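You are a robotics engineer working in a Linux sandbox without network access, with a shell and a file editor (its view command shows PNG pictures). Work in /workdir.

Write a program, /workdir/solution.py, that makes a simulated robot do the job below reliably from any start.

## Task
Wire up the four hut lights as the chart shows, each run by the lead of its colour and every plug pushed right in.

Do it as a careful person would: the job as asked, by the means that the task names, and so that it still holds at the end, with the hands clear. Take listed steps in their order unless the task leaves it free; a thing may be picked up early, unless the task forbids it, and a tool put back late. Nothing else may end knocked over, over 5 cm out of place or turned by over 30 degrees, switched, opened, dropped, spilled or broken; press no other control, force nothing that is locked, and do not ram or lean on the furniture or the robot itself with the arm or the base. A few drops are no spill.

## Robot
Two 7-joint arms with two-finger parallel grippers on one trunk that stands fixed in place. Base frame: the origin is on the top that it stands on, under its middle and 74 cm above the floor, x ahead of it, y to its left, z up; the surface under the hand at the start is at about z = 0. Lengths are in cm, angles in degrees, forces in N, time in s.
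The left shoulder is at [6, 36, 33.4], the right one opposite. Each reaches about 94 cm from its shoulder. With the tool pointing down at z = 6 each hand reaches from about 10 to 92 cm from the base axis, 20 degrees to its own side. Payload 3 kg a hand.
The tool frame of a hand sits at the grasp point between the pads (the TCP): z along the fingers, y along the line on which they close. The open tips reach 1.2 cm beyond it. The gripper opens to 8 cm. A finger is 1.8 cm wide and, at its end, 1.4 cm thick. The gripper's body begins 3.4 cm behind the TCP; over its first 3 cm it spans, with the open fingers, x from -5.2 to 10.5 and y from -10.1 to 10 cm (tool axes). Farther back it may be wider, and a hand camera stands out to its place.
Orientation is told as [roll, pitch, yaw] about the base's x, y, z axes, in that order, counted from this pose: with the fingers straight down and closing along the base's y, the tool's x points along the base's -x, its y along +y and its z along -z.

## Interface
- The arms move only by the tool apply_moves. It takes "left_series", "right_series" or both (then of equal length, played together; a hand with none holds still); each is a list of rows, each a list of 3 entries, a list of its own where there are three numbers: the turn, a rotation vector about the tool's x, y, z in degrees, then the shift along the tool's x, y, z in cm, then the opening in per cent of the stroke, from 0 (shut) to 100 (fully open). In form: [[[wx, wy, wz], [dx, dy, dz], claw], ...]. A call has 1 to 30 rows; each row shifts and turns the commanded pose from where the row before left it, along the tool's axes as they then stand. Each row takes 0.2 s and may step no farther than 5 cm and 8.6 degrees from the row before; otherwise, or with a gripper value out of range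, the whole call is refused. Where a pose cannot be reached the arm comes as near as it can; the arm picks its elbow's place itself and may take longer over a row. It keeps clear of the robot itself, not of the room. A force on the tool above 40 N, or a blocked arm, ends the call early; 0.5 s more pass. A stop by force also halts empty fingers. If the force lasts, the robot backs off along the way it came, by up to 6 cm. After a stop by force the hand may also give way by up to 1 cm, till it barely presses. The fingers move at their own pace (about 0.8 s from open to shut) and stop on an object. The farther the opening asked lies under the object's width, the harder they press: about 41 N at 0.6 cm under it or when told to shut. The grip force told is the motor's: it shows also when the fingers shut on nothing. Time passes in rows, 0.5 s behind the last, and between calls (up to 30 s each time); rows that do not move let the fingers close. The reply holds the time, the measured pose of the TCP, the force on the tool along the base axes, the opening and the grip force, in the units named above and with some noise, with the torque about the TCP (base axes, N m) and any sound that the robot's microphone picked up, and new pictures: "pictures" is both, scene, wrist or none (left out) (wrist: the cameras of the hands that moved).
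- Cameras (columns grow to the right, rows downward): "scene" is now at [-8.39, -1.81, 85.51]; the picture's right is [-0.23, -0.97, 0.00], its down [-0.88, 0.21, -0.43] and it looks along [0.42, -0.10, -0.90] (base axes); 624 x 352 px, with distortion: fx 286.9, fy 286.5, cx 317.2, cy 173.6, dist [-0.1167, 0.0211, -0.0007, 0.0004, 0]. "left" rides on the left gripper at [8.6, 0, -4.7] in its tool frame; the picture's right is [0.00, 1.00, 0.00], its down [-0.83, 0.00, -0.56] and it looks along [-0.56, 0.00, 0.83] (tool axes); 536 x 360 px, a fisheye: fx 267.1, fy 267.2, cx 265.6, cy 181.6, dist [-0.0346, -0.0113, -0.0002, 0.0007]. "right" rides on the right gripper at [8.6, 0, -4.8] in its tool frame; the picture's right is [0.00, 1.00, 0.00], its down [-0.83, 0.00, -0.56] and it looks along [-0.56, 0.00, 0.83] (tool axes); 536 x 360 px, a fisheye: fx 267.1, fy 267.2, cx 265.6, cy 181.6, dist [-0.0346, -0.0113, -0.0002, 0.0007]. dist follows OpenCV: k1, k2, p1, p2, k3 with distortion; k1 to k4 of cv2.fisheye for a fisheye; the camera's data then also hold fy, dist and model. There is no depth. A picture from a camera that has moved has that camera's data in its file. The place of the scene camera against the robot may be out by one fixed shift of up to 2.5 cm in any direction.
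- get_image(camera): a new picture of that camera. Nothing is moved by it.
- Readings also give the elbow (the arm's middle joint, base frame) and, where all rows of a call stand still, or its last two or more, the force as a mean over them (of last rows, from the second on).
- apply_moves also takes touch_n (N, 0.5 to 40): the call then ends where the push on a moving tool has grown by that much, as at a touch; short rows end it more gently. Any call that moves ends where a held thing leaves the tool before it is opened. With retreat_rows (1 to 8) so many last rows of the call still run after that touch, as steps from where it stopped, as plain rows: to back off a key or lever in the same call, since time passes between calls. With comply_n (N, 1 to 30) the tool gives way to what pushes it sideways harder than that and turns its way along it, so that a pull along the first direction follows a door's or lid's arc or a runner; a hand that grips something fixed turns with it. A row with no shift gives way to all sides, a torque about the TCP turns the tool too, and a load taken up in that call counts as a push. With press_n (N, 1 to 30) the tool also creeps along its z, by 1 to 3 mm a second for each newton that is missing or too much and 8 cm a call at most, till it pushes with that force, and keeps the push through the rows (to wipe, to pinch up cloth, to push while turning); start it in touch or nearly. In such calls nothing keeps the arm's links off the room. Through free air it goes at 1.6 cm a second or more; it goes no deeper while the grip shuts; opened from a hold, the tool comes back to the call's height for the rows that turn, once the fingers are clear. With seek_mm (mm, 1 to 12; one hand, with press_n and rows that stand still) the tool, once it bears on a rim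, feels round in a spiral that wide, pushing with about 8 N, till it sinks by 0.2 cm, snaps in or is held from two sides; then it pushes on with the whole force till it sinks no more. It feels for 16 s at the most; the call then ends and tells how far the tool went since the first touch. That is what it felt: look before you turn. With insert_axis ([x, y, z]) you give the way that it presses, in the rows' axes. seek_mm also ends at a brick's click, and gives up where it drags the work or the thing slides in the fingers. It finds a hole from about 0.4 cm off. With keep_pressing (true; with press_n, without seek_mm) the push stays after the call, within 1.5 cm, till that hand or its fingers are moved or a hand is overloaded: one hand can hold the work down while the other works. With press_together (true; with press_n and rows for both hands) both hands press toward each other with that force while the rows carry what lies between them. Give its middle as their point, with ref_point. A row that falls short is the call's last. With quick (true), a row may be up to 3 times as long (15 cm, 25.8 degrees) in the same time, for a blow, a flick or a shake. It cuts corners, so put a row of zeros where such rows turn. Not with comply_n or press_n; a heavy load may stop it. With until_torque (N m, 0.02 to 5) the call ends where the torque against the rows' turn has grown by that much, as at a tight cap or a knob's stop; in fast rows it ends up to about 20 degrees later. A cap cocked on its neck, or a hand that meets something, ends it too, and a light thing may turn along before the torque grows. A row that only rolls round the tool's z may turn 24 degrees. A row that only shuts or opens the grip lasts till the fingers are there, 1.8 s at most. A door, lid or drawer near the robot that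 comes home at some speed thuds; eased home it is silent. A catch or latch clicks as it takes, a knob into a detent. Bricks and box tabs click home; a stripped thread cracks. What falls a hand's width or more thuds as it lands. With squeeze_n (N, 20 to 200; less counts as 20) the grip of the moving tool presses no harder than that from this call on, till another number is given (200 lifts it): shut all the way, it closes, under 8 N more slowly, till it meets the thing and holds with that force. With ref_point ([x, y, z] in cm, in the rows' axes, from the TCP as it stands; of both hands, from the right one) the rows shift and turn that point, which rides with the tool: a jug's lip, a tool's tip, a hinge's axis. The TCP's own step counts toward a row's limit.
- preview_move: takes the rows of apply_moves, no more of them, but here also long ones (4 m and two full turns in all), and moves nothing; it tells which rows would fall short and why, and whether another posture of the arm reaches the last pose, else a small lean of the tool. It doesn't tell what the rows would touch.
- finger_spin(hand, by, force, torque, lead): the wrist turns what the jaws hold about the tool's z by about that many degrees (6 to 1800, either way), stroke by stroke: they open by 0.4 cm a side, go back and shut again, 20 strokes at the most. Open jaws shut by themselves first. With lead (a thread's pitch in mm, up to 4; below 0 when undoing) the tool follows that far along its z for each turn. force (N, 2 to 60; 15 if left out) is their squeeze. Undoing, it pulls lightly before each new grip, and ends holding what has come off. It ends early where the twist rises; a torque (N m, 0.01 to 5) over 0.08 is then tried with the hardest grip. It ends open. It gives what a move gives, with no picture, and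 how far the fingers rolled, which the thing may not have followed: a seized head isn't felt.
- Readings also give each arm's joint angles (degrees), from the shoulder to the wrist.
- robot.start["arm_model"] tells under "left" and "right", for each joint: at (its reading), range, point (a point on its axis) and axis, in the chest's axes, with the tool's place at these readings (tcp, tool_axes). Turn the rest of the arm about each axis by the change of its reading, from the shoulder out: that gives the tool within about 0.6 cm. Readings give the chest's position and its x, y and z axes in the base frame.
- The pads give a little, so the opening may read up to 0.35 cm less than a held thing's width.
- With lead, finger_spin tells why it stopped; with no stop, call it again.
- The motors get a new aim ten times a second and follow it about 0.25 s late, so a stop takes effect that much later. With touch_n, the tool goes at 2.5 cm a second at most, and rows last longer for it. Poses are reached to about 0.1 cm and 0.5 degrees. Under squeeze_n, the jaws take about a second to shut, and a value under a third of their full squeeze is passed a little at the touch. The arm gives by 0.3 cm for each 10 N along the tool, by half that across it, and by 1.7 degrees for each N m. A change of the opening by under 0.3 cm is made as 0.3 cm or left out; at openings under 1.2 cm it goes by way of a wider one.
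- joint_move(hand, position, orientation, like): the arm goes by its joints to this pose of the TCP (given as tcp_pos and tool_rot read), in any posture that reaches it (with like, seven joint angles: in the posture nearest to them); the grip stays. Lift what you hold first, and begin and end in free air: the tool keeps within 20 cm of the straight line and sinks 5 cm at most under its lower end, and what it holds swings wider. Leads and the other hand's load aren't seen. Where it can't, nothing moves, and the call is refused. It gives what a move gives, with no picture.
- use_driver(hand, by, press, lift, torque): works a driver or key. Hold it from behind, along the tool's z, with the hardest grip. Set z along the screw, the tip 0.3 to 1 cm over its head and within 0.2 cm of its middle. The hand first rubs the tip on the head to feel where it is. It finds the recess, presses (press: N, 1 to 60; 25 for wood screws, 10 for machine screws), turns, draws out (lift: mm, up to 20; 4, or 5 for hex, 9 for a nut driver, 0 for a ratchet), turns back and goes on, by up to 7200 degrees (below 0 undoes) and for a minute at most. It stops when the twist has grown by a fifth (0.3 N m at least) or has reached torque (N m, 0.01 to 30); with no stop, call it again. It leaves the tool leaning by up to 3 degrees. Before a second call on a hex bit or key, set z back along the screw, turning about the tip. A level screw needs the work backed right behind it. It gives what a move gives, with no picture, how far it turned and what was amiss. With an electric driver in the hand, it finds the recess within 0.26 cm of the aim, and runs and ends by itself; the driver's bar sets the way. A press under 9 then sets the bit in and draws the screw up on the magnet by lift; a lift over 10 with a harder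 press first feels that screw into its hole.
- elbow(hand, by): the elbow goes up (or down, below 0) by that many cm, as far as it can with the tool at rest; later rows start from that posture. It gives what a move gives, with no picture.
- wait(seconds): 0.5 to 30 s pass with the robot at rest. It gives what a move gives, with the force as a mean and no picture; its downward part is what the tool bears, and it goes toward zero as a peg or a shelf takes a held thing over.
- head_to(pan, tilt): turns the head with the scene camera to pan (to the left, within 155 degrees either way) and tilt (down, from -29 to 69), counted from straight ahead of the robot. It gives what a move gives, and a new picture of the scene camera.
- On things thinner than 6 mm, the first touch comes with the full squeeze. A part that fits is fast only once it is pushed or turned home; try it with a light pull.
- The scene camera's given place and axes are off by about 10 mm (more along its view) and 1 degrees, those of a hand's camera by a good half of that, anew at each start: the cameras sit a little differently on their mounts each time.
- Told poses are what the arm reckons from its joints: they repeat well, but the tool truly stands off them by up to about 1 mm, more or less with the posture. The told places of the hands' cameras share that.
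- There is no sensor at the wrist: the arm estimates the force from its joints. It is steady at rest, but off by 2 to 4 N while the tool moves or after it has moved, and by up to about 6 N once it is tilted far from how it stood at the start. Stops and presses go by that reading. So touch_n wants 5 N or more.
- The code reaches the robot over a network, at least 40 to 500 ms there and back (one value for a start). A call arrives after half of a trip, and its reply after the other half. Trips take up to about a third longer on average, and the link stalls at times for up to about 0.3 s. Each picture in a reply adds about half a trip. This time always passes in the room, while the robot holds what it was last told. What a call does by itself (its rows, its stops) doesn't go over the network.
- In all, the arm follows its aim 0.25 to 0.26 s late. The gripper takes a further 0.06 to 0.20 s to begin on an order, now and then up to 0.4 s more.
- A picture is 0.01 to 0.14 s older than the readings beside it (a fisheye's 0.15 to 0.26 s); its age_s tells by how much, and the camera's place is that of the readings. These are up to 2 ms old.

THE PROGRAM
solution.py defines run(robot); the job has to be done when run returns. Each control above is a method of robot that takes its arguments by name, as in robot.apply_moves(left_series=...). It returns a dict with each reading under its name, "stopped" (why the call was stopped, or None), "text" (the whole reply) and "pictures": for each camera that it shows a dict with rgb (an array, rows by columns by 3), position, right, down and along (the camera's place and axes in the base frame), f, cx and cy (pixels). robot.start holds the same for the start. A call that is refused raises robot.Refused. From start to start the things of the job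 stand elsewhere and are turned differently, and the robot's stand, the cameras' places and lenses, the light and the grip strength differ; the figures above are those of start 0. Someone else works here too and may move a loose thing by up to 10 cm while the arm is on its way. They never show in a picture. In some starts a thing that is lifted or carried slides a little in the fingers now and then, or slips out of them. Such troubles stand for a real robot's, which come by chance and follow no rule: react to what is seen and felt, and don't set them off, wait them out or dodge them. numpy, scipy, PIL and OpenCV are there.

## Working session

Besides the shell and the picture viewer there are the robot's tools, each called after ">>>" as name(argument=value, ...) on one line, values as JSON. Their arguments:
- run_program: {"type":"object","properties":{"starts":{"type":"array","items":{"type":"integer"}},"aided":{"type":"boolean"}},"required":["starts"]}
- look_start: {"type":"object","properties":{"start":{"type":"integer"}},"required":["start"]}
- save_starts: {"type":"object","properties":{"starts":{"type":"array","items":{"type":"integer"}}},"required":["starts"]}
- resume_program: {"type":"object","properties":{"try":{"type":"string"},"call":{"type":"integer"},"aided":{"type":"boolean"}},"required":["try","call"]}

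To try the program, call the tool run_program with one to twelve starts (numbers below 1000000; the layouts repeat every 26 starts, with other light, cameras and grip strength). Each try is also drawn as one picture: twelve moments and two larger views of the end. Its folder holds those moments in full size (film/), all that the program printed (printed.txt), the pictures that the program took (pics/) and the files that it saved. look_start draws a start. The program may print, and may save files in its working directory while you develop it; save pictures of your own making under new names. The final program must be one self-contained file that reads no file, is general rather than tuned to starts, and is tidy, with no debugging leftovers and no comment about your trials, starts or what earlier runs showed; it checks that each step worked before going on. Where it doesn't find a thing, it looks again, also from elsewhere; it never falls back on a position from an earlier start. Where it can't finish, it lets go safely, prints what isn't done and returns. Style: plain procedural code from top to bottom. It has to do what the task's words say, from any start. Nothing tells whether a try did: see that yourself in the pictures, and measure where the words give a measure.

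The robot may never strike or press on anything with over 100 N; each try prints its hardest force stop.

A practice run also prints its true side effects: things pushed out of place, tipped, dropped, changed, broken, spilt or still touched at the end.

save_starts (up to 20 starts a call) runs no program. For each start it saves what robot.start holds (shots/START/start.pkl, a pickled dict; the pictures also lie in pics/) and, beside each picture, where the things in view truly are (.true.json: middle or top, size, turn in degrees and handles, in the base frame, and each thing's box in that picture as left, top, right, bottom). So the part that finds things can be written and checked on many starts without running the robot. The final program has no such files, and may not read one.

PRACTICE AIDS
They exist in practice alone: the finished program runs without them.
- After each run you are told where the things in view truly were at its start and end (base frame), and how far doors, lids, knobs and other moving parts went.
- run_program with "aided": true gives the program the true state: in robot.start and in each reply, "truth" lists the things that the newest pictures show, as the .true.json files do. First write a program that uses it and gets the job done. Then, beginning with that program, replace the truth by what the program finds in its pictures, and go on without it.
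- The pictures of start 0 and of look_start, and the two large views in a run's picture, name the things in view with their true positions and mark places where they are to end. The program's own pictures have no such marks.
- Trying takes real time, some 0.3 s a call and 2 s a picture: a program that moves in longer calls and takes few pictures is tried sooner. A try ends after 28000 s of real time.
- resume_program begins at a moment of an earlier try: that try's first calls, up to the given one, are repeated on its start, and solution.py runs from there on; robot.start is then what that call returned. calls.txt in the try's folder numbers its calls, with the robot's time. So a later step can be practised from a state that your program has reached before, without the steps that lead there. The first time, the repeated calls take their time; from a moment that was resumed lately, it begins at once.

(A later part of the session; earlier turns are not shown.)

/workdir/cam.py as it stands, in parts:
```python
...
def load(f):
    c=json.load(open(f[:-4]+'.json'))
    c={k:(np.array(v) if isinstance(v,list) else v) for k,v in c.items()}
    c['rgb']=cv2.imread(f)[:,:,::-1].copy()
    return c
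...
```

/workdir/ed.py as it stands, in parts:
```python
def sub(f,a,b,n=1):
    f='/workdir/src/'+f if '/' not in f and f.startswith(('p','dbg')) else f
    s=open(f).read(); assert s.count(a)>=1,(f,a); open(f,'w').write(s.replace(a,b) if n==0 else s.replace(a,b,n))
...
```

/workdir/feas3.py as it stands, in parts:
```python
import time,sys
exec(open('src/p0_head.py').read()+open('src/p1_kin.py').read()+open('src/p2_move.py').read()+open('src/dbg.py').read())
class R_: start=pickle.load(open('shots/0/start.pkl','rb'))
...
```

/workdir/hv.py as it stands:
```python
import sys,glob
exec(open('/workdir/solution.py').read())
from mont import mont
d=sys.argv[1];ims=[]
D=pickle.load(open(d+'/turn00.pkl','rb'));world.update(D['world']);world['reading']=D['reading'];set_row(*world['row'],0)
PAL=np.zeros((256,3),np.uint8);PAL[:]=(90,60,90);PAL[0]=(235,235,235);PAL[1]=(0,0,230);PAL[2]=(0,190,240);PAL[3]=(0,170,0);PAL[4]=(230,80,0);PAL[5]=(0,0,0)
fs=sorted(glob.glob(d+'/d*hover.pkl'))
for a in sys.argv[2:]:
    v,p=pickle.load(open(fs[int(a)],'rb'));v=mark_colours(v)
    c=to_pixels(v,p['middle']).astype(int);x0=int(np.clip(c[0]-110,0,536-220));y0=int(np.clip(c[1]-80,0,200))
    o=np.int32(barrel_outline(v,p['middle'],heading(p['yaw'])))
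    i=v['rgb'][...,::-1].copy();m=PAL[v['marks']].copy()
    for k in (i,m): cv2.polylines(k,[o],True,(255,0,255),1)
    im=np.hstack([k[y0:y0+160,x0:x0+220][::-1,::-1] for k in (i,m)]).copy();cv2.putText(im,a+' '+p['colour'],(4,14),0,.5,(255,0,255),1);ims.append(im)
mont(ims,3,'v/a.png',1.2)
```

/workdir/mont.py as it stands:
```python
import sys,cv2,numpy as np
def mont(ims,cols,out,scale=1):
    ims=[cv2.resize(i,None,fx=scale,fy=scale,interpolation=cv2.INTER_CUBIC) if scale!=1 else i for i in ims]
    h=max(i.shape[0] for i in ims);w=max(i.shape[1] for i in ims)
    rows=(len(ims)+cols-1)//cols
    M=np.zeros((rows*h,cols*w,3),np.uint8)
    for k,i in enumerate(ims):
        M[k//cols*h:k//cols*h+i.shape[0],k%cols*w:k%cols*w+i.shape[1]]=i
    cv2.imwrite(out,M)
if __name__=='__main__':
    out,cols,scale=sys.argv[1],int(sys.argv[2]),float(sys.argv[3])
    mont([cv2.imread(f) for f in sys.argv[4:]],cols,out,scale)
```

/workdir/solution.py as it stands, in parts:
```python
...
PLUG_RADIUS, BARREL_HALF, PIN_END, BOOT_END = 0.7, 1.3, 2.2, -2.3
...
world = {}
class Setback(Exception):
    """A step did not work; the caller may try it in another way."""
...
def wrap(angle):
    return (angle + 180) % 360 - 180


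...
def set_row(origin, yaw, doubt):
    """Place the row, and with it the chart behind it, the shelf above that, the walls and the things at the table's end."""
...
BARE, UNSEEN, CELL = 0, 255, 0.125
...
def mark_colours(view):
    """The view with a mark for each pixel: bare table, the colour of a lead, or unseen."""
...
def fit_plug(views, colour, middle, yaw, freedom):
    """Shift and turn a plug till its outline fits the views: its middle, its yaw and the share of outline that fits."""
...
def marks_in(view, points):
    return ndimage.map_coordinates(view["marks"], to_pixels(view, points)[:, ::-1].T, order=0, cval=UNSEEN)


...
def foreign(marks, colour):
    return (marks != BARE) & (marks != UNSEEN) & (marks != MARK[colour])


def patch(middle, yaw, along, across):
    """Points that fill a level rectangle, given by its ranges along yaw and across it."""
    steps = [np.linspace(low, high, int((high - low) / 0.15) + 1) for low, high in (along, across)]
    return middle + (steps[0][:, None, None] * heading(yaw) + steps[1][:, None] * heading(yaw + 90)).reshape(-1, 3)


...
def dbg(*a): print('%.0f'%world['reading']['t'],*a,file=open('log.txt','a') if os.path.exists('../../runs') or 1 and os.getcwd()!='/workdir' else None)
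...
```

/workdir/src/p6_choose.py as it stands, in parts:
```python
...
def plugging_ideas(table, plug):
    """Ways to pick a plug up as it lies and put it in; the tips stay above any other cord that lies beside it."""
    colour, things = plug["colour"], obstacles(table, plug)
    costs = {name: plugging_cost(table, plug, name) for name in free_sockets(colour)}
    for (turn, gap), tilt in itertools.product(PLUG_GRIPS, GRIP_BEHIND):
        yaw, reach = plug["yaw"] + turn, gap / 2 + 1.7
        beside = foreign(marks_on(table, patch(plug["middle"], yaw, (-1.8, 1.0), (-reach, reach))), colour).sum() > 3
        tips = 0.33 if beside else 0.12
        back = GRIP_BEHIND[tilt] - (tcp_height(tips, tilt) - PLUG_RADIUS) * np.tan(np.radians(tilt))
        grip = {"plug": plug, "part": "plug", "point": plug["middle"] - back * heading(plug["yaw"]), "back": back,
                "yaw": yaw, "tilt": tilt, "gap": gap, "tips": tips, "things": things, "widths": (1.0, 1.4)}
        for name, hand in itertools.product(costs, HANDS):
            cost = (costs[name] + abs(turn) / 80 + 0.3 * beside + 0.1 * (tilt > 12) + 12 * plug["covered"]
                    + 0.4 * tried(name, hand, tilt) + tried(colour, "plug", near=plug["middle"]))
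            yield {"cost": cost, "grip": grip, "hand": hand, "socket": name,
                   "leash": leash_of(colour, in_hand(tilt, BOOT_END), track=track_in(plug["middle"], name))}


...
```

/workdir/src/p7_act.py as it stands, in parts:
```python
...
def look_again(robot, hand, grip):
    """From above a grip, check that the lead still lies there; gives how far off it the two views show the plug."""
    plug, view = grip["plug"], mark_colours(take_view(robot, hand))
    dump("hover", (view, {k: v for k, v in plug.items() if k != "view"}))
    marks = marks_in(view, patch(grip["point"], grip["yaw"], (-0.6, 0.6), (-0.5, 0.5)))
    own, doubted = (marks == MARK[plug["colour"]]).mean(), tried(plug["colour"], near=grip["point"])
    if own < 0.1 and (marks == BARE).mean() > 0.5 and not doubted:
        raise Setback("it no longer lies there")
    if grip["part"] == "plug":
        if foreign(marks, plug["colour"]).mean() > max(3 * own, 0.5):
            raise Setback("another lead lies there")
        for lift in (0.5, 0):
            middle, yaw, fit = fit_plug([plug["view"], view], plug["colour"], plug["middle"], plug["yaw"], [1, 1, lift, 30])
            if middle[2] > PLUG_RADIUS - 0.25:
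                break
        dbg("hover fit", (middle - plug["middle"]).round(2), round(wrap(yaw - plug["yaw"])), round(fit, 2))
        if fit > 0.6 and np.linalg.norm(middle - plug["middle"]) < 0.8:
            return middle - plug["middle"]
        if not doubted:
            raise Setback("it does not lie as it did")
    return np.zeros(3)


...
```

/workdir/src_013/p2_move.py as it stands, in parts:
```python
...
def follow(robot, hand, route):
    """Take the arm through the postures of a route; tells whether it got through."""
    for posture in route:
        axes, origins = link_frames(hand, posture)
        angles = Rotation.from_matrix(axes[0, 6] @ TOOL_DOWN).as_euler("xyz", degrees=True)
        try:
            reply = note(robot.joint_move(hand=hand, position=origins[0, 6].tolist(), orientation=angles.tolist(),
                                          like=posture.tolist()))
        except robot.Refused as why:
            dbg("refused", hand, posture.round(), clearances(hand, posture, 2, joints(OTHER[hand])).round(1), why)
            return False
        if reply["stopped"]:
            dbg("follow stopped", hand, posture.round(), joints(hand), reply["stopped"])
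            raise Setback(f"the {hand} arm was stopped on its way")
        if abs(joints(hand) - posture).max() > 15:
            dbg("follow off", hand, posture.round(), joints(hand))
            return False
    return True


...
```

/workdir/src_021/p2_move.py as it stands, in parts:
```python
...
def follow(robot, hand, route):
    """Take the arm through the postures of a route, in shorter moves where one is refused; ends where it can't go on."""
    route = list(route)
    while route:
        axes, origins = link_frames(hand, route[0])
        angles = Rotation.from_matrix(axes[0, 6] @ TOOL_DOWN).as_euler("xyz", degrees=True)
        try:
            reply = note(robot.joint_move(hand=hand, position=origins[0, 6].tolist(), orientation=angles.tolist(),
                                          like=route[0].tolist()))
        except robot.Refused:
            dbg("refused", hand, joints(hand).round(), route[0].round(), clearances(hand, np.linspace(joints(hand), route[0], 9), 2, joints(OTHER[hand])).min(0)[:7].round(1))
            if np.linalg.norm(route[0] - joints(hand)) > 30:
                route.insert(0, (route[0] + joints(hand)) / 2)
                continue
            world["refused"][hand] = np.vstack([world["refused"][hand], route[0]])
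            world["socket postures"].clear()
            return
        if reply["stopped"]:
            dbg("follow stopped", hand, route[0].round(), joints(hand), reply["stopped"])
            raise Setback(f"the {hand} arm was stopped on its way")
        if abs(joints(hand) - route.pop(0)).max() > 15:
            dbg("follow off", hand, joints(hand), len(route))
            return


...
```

View /workdir/v/a.png

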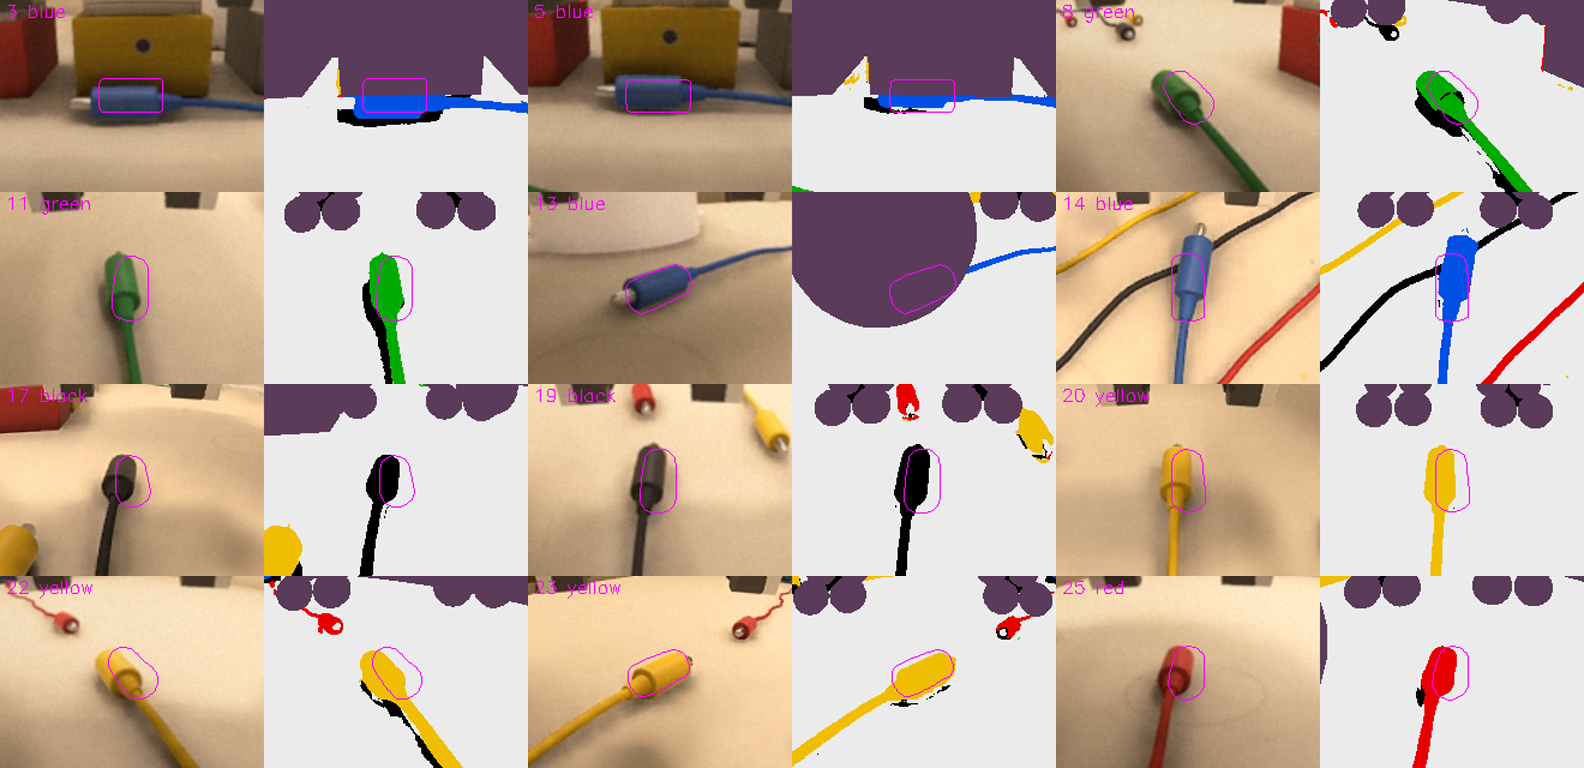

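```bash
cd /workdir; python hv.py runs/022_start147 15 16 17 18 19 20; cp v/a.png v/b.png; python - <<'E'
import re,glob
for f in sorted(glob.glob('runs/01[3-7]*/log.txt')+glob.glob('runs/022*/log.txt')):
    cur=None
    for l in open(f):
        if ' TURN ' in l:
            if cur: print(cur)
            m=re.search(r'(left|right) (\S+( hut)?) turn (\S+) tilt (\d+) tips (\S+)',l)
            cur=f'{f[5:17]} t{m[5]} tips{m[6]} turn{m[4]} {m[1]} {m[2]}: ' if m and 'tow' not in l else None
        elif cur and ' seek ' in l: cur+=' S'+re.sub(r'\s+',' ',l[l.index('['):l.index(']')+1])+('!' if 'snap' in l else '')
        elif cur and 'wiggle' in l: cur+=' W'+l.split()[2][0]
    if cur: print(cur)
E
```

```text
016_start0/l t30 tips0.12 turn0 left green hut:  S[-0.18 -0.04 0.08]!
016_start0/l t12 tips0.12 turn0 right 4:  S[-0.09 -0.03 0.05]!
016_start0/l t30 tips0.12 turn0 left blue hut:  S[-0.24 0.01 0.06]!
016_start0/l t12 tips0.12 turn0 right 2:  S[-0.07 -0.03 0.06]!
016_start0/l t12 tips0.12 turn0 left IN:  S[-0.04 -0.05 0.04]!
016_start0/l t30 tips0.33 turn0 right cells:  S[ 0.18 -0.02 0.04]!
016_start0/l t12 tips0.33 turn0 right 1:  S[-0.05 -0.01 0.07]!
016_start0/l t30 tips0.12 turn-40 right yellow hut:  S[-0.24 -0.04 0.02]!
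016_start0/l t12 tips0.12 turn0 left 3:  S[ 0.09 -0.04 0.1 ]!
016_start0/l t30 tips0.12 turn20 left red hut: 
016_start0/l t30 tips0.12 turn0 right red hut:  S[ 0.14 -0.04 -0. ]!
017_start29/ t30 tips0.12 turn0 right green hut:  S[-0.01 -0.05 -0.05]!
017_start29/ t12 tips0.12 turn0 right 4:  S[ 0.09 -0.12 -0.03]!
017_start29/ t12 tips0.12 turn0 right 2:  S[ 0.37 -0.14 -0.07]!
017_start29/ t30 tips0.12 turn20 right blue hut:  S[-0.22 -0.06 0.02]!
017_start29/ t30 tips0.12 turn0 right IN:  S[-0.04 -0.11 0.02]!
017_start29/ t12 tips0.33 turn40 right cells:  S[-0.21 -0.11 -0.02]!
017_start29/ t12 tips0.12 turn0 left 1:  S[ 0.24 -0.08 0.02]!
017_start29/ t30 tips0.12 turn20 right yellow hut:  S[-0.23 -0.14 -0.27] WF
017_start29/ t30 tips0.12 turn40 left yellow hut:  S[-0.21 -0.02 0.06]!
017_start29/ t30 tips0.12 turn-20 left 3:  S[-0.28 -0.09 0.04]!
017_start29/ t30 tips0.12 turn0 right red hut:  S[ 0.24 -0.15 -0.03]!
017_start32/ t30 tips0.12 turn0 left green hut:  S[-0.09 -0.15 0.09]!
017_start32/ t12 tips0.12 turn0 right 4:  S[ 0.24 -0.1 0.06]!
017_start32/ t30 tips0.12 turn0 left blue hut:  S[-0.27 -0.13 0.08]!
017_start32/ t12 tips0.12 turn20 right 2:  S[ 0.1 -0.15 0.03]!
017_start32/ t30 tips0.12 turn-20 left IN:  S[ 0.12 -0.13 0.02]!
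017_start32/ t30 tips0.33 turn40 left cells:  S[-0.22 -0.07 0.04]!
017_start32/ t12 tips0.12 turn0 left 1:  S[-0.22 -0.13 0.06]!
017_start32/ t30 tips0.12 turn0 left yellow hut:  S[ 0.12 -0.15 -0.07]!
017_start32/ t30 tips0.12 turn0 left 3:  S[-0.07 -0.13 0.06]!
017_start32/ t30 tips0.12 turn0 right red hut:  S[ 0.12 -0.08 -0.09]!
022_start107 t30 tips0.12 turn0 left green hut:  S[-0.22 -0.03 0.01]!
022_start107 t12 tips0.12 turn0 right 4: 
022_start107 t30 tips0.12 turn0 right 4:  S[ 0.66 -0.11 0.08]!
022_start107 t30 tips0.12 turn-20 left blue hut:  S[ 0.21 -0.05 -0.08]!
022_start107 t12 tips0.12 turn40 right 2:  S[ 0.22 -0.01 0.02]!
022_start107 t30 tips0.12 turn0 left IN: 
022_start107 t12 tips0.12 turn0 left IN:  S[ 0.82 -0.04 -0.03]!
022_start107 t12 tips0.12 turn0 right cells:  S[-0.16 0.17 0.15]!
022_start107 t12 tips0.12 turn0 left 1: 
022_start107 t30 tips0.12 turn0 left 1:  S[ 0.15 -0.06 0.02]!
022_start107 t30 tips0.12 turn-20 right yellow hut: 
022_start107 t30 tips0.12 turn40 left yellow hut:  S[ 0.58 -0.04 -0.03]!
022_start107 t12 tips0.12 turn0 left 3:  S[ 0.75 -0.04 0.07]!
022_start107 t30 tips0.12 turn0 right red hut:  S[-0.37 0.09 -0.1 ]!
022_start134 t30 tips0.12 turn0 left green hut:  S[-0.02 0.04 -0.05]!
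022_start134 t12 tips0.12 turn-20 right 4:  S[-0.05 0.07 0.04]!
022_start134 t30 tips0.12 turn0 left blue hut:  S[ 0.05 0.07 -0.02]!
022_start134 t12 tips0.12 turn0 right 2:  S[0.13 0.08 0.05]!
022_start134 t12 tips0.12 turn0 left IN:  S[0.12 0.08 0.08]!
022_start134 t30 tips0.12 turn40 right cells:  S[-0.25 0.06 0.06]!
022_start134 t12 tips0.12 turn0 left 1:  S[-0.1 0.02 0.01]!
022_start134 t30 tips0.12 turn20 left yellow hut: 
022_start134 t30 tips0.12 turn-20 right yellow hut:  S[0.05 0.09 0.01]!
022_start134 t12 tips0.12 turn0 left 3:  S[0.02 0.01 0.03]!
022_start134 t30 tips0.12 turn0 right red hut:  S[0.16 0.05 0.1 ]!
022_start139 t30 tips0.12 turn20 left green hut:  S[-0.42 0.09 0.32] S[0.57 0.58 0.47] WF S[0.58 0.19 0.58] WF
022_start139 t30 tips0.12 turn-20 left green hut:  S[-0.01 0. -0.05]!
022_start139 t12 tips0.12 turn0 right 4:  S[ 0.55 -0.01 -0.02]!
022_start139 t12 tips0.12 turn0 left 2:  S[ 0.77 -0.01 0.01]!
022_start139 t12 tips0.12 turn20 left IN:  S[ 0.8 0.02 -0.04]!
022_start139 t12 tips0.12 turn0 left cells:  S[-0.4 0.01 0.12] S[ 0.52 0.01 -0.02]!
022_start139 t12 tips0.12 turn0 left 1:  S[ 0.84 -0.01 -0.04]!
022_start139 t30 tips0.12 turn-20 left yellow hut:  S[ 0.05 -0.03 0.09]!
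022_start139 t12 tips0.12 turn0 left 3:  S[ 0.28 -0.01 0.01]!
022_start139 t30 tips0.33 turn20 left red hut:  S[-0.07 -0.01 0. ]!
022_start139 t12 tips0.33 turn0 left 2:  S[-0.06 -0.05 0.15]!
022_start147 t30 tips0.12 turn0 left green hut:  S[-0.14 0.04 0.07]!
022_start147 t12 tips0.33 turn-40 left 4:  S[-0.26 0.02 -0.39]!
022_start147 t30 tips0.12 turn0 right blue hut: 
022_start147 t12 tips0.12 turn0 right 2:  S[-0.09 0.02 0.02]!
022_start147 t30 tips0.12 turn-20 left blue hut:  S[-0.23 0.05 0.05]!
022_start147 t12 tips0.12 turn0 left IN:  S[0.05 0.03 0.01]!
022_start147 t30 tips0.12 turn40 left cells:  S[-0.62 0.09 -0.11] WT
022_start147 t12 tips0.12 turn0 left 1:  S[-0.02 0.03 0.07]!
022_start147 t30 tips0.33 turn-20 right yellow hut:  S[-0.23 0. -0.6 ] WF S[ 0.01 -0.39 0.43] S[ 0.03 -0.52 0.03]
022_start147 t30 tips0.33 turn0 right yellow hut:  S[-0.63 -0.09 -0.69] WF S[-0.18 0.2 0.87] WF S[0.03 0.23 0.69] WF
022_start147 t30 tips0.12 turn0 left yellow hut:  S[-0.24 0.1 -0.05]!
022_start147 t12 tips0.12 turn0 left 3:  S[-0.03 0.04 0.06]!
022_start147 t30 tips0.12 turn0 right red hut:  S[-0.08 0.08 0.02]!
```

View /workdir/v/b.png

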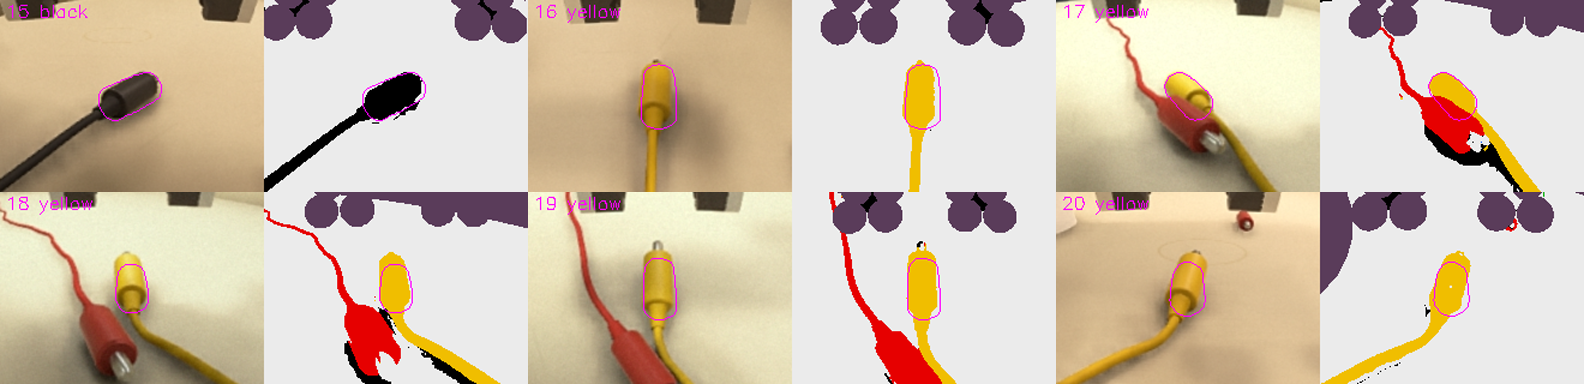

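```bash
cd /workdir; grep -B4 "found no way" runs/022_start147/log.txt runs/022_start134/log.txt | sed 's/  */ /g' | cut -c18-230; python - <<'E'
from ed import *
sub('p7_act.py','''    if grip["part"] == "plug":
        if foreign(marks, plug["colour"]).mean() > max(3 * own, 0.5):
            raise Setback("another lead lies there")
        for lift in (0.5, 0):
            middle, yaw, fit = fit_plug([plug["view"], view], plug["colour"], plug["middle"], plug["yaw"], [1, 1, lift, 30])
            if middle[2] > PLUG_RADIUS - 0.25:
                break
        dbg("hover fit", (middle - plug["middle"]).round(2), round(wrap(yaw - plug["yaw"])), round(fit, 2))
        if fit > 0.6 and np.linalg.norm(middle - plug["middle"]) < 0.8:
            return middle - plug["middle"]
        if not doubted:
''','''    if grip["part"] == "plug" and (marks == UNSEEN).mean() < 0.3:
        if foreign(marks, plug["colour"]).mean() > max(3 * own, 0.5):
            raise Setback("another lead lies there")
        for views, lift in ([plug["view"], view], 0.5), ([plug["view"], view], 0), ([view], 0):
            middle, yaw, fit = fit_plug(views, plug["colour"], plug["middle"], plug["yaw"], [1, 1, lift, 30])
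            dbg("hover fit", len(views), lift, (middle - plug["middle"]).round(2), round(wrap(yaw - plug["yaw"])), round(fit, 2))
            if fit > 0.65 and np.linalg.norm(middle - plug["middle"]) < 0.8 and middle[2] > PLUG_RADIUS - 0.25:
                return middle - plug["middle"]
        if not doubted:
''')
sub('p6_choose.py','0.3 * beside + 0.1 * (tilt > 12)','beside * tilt / 30 + 0.1 * (tilt > 12)')
sub('p2_move.py','''        except robot.Refused:
            dbg("refused", hand,''','''        except robot.Refused as why:
            dbg("refused", str(why)[:200], hand,''')
E
sh mk.sh; cat > hf.py <<'E'
import sys,glob
exec(open('/workdir/solution.py').read())
d=sys.argv[1]
D=pickle.load(open(d+'/turn00.pkl','rb'));world.update(D['world']);world['reading']=D['reading'];set_row(*world['row'],0)
fs=sorted(glob.glob(d+'/d*hover.pkl'))
for a in sys.argv[2:]:
    v,p=pickle.load(open(fs[int(a)],'rb'));v=mark_colours(v)
    m,y,f=fit_plug([v],p['colour'],p['middle'],p['yaw'],[1,1,0,30])
    print(a,(m-p['middle']).round(2),round(wrap(y-p['yaw'])),round(f,2),(marks_in(v,patch(p['middle'],p['yaw'],(-.6,.6),(-.5,.5)))==UNSEEN).mean().round(2))
E
python hf.py runs/022_start107 3 5 8 11 12 13 14 17 19 20 22 23 25
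```

```text
/log.txt-648 TURN 10 blue [ 27.7 -25.5] -94 right blue hut turn 0 tilt 30 tips 0.12 cost 2.17 cpu 0.6
/log.txt-660 hover fit [ 0.03 0.01 -0.06] -5 0.98
/log.txt-666 shut 1.24 short 0.03 [ 27.73 -24.82 1.63] [ 1.7 2.3 -0.8]
/log.txt-669 no route right [ 39. 4.6 0.6 164.4 -36.1 38.4 -192.5] 99 [[ -11. 5. -2. 163. 158. 19. -171.]] [-24.4 -50. -0.4 140. -0.2 90. -19.5]
/log.txt:669 SETBACK the right arm found no way

/log.txt-984 stop left stopped in row 3 (left hand): it sank and bears again, or is held from two sides; the commanded pose is now the measured one
/log.txt-984 seek 1 [-0.1 0.02 0.01] 1.22 [-2.2 0.1 1.7] ['h: [0.79, -0.01, 0.02]', 'heard: snap']
/log.txt-1006 TURN 16 yellow [35.5 36.6] 72 left yellow hut turn 20 tilt 30 tips 0.12 cost 1.81 cpu 1.9
/log.txt-1010 no route left [59. 62.5 11.7 43.2 15.3 87. 62.9] 1 [[104. 34. -68. 166. 22. 21. 105.]] [ 0.3 -60. 0. 110. -0.2 60. 0.1]
/log.txt:1010 SETBACK the left arm found no way
3 [-0.69  0.24  0.  ] 1 0.91 0.57
5 [0.51 0.57 0.  ] -6 0.96 0.57
8 [-0.26  0.61  0.  ] -1 0.88 0.0
11 [-0.34  0.28  0.  ] 5 0.97 0.0
12 [ 0.03 -0.41  0.  ] -2 0.9 0.0
13 [-0. -0.  0.] 0 0.0 1.0
14 [ 0.5  -0.89  0.  ] -11 0.97 0.0
17 [ 0.49 -0.23  0.  ] -4 0.98 0.0
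19 [-0.31  0.4   0.  ] -2 0.97 0.0
20 [ 0.44 -0.34  0.  ] 1 0.95 0.0
22 [-0.69 -0.09  0.  ] -1 0.97 0.0
23 [ 0.33 -0.33  0.  ] 2 0.95 0.0
25 [-0.47  0.14  0.  ] 0 0.97 0.0
```

```bash
cd /workdir && wc -l src/*.py solution.py && cat mk.sh && cat ex.py | head && ls runs | tail -12
```

```text
    36 src/dbg.py
    53 src/p0_head.py
   349 src/p1_kin.py
   115 src/p2_move.py
   114 src/p3_see.py
   129 src/p4_row.py
   211 src/p5_leads.py
   341 src/p6_choose.py
   307 src/p7_act.py
  1655 solution.py
  3310 total
cat src/p[0-9]*.py src/dbg.py ${1:-ex.py} > solution.py
021_start129
021_start14
021_start19
021_start21
021_start25
021_start8
021_start9
022_start107
022_start134
022_start139
022_start147
023_start9
```

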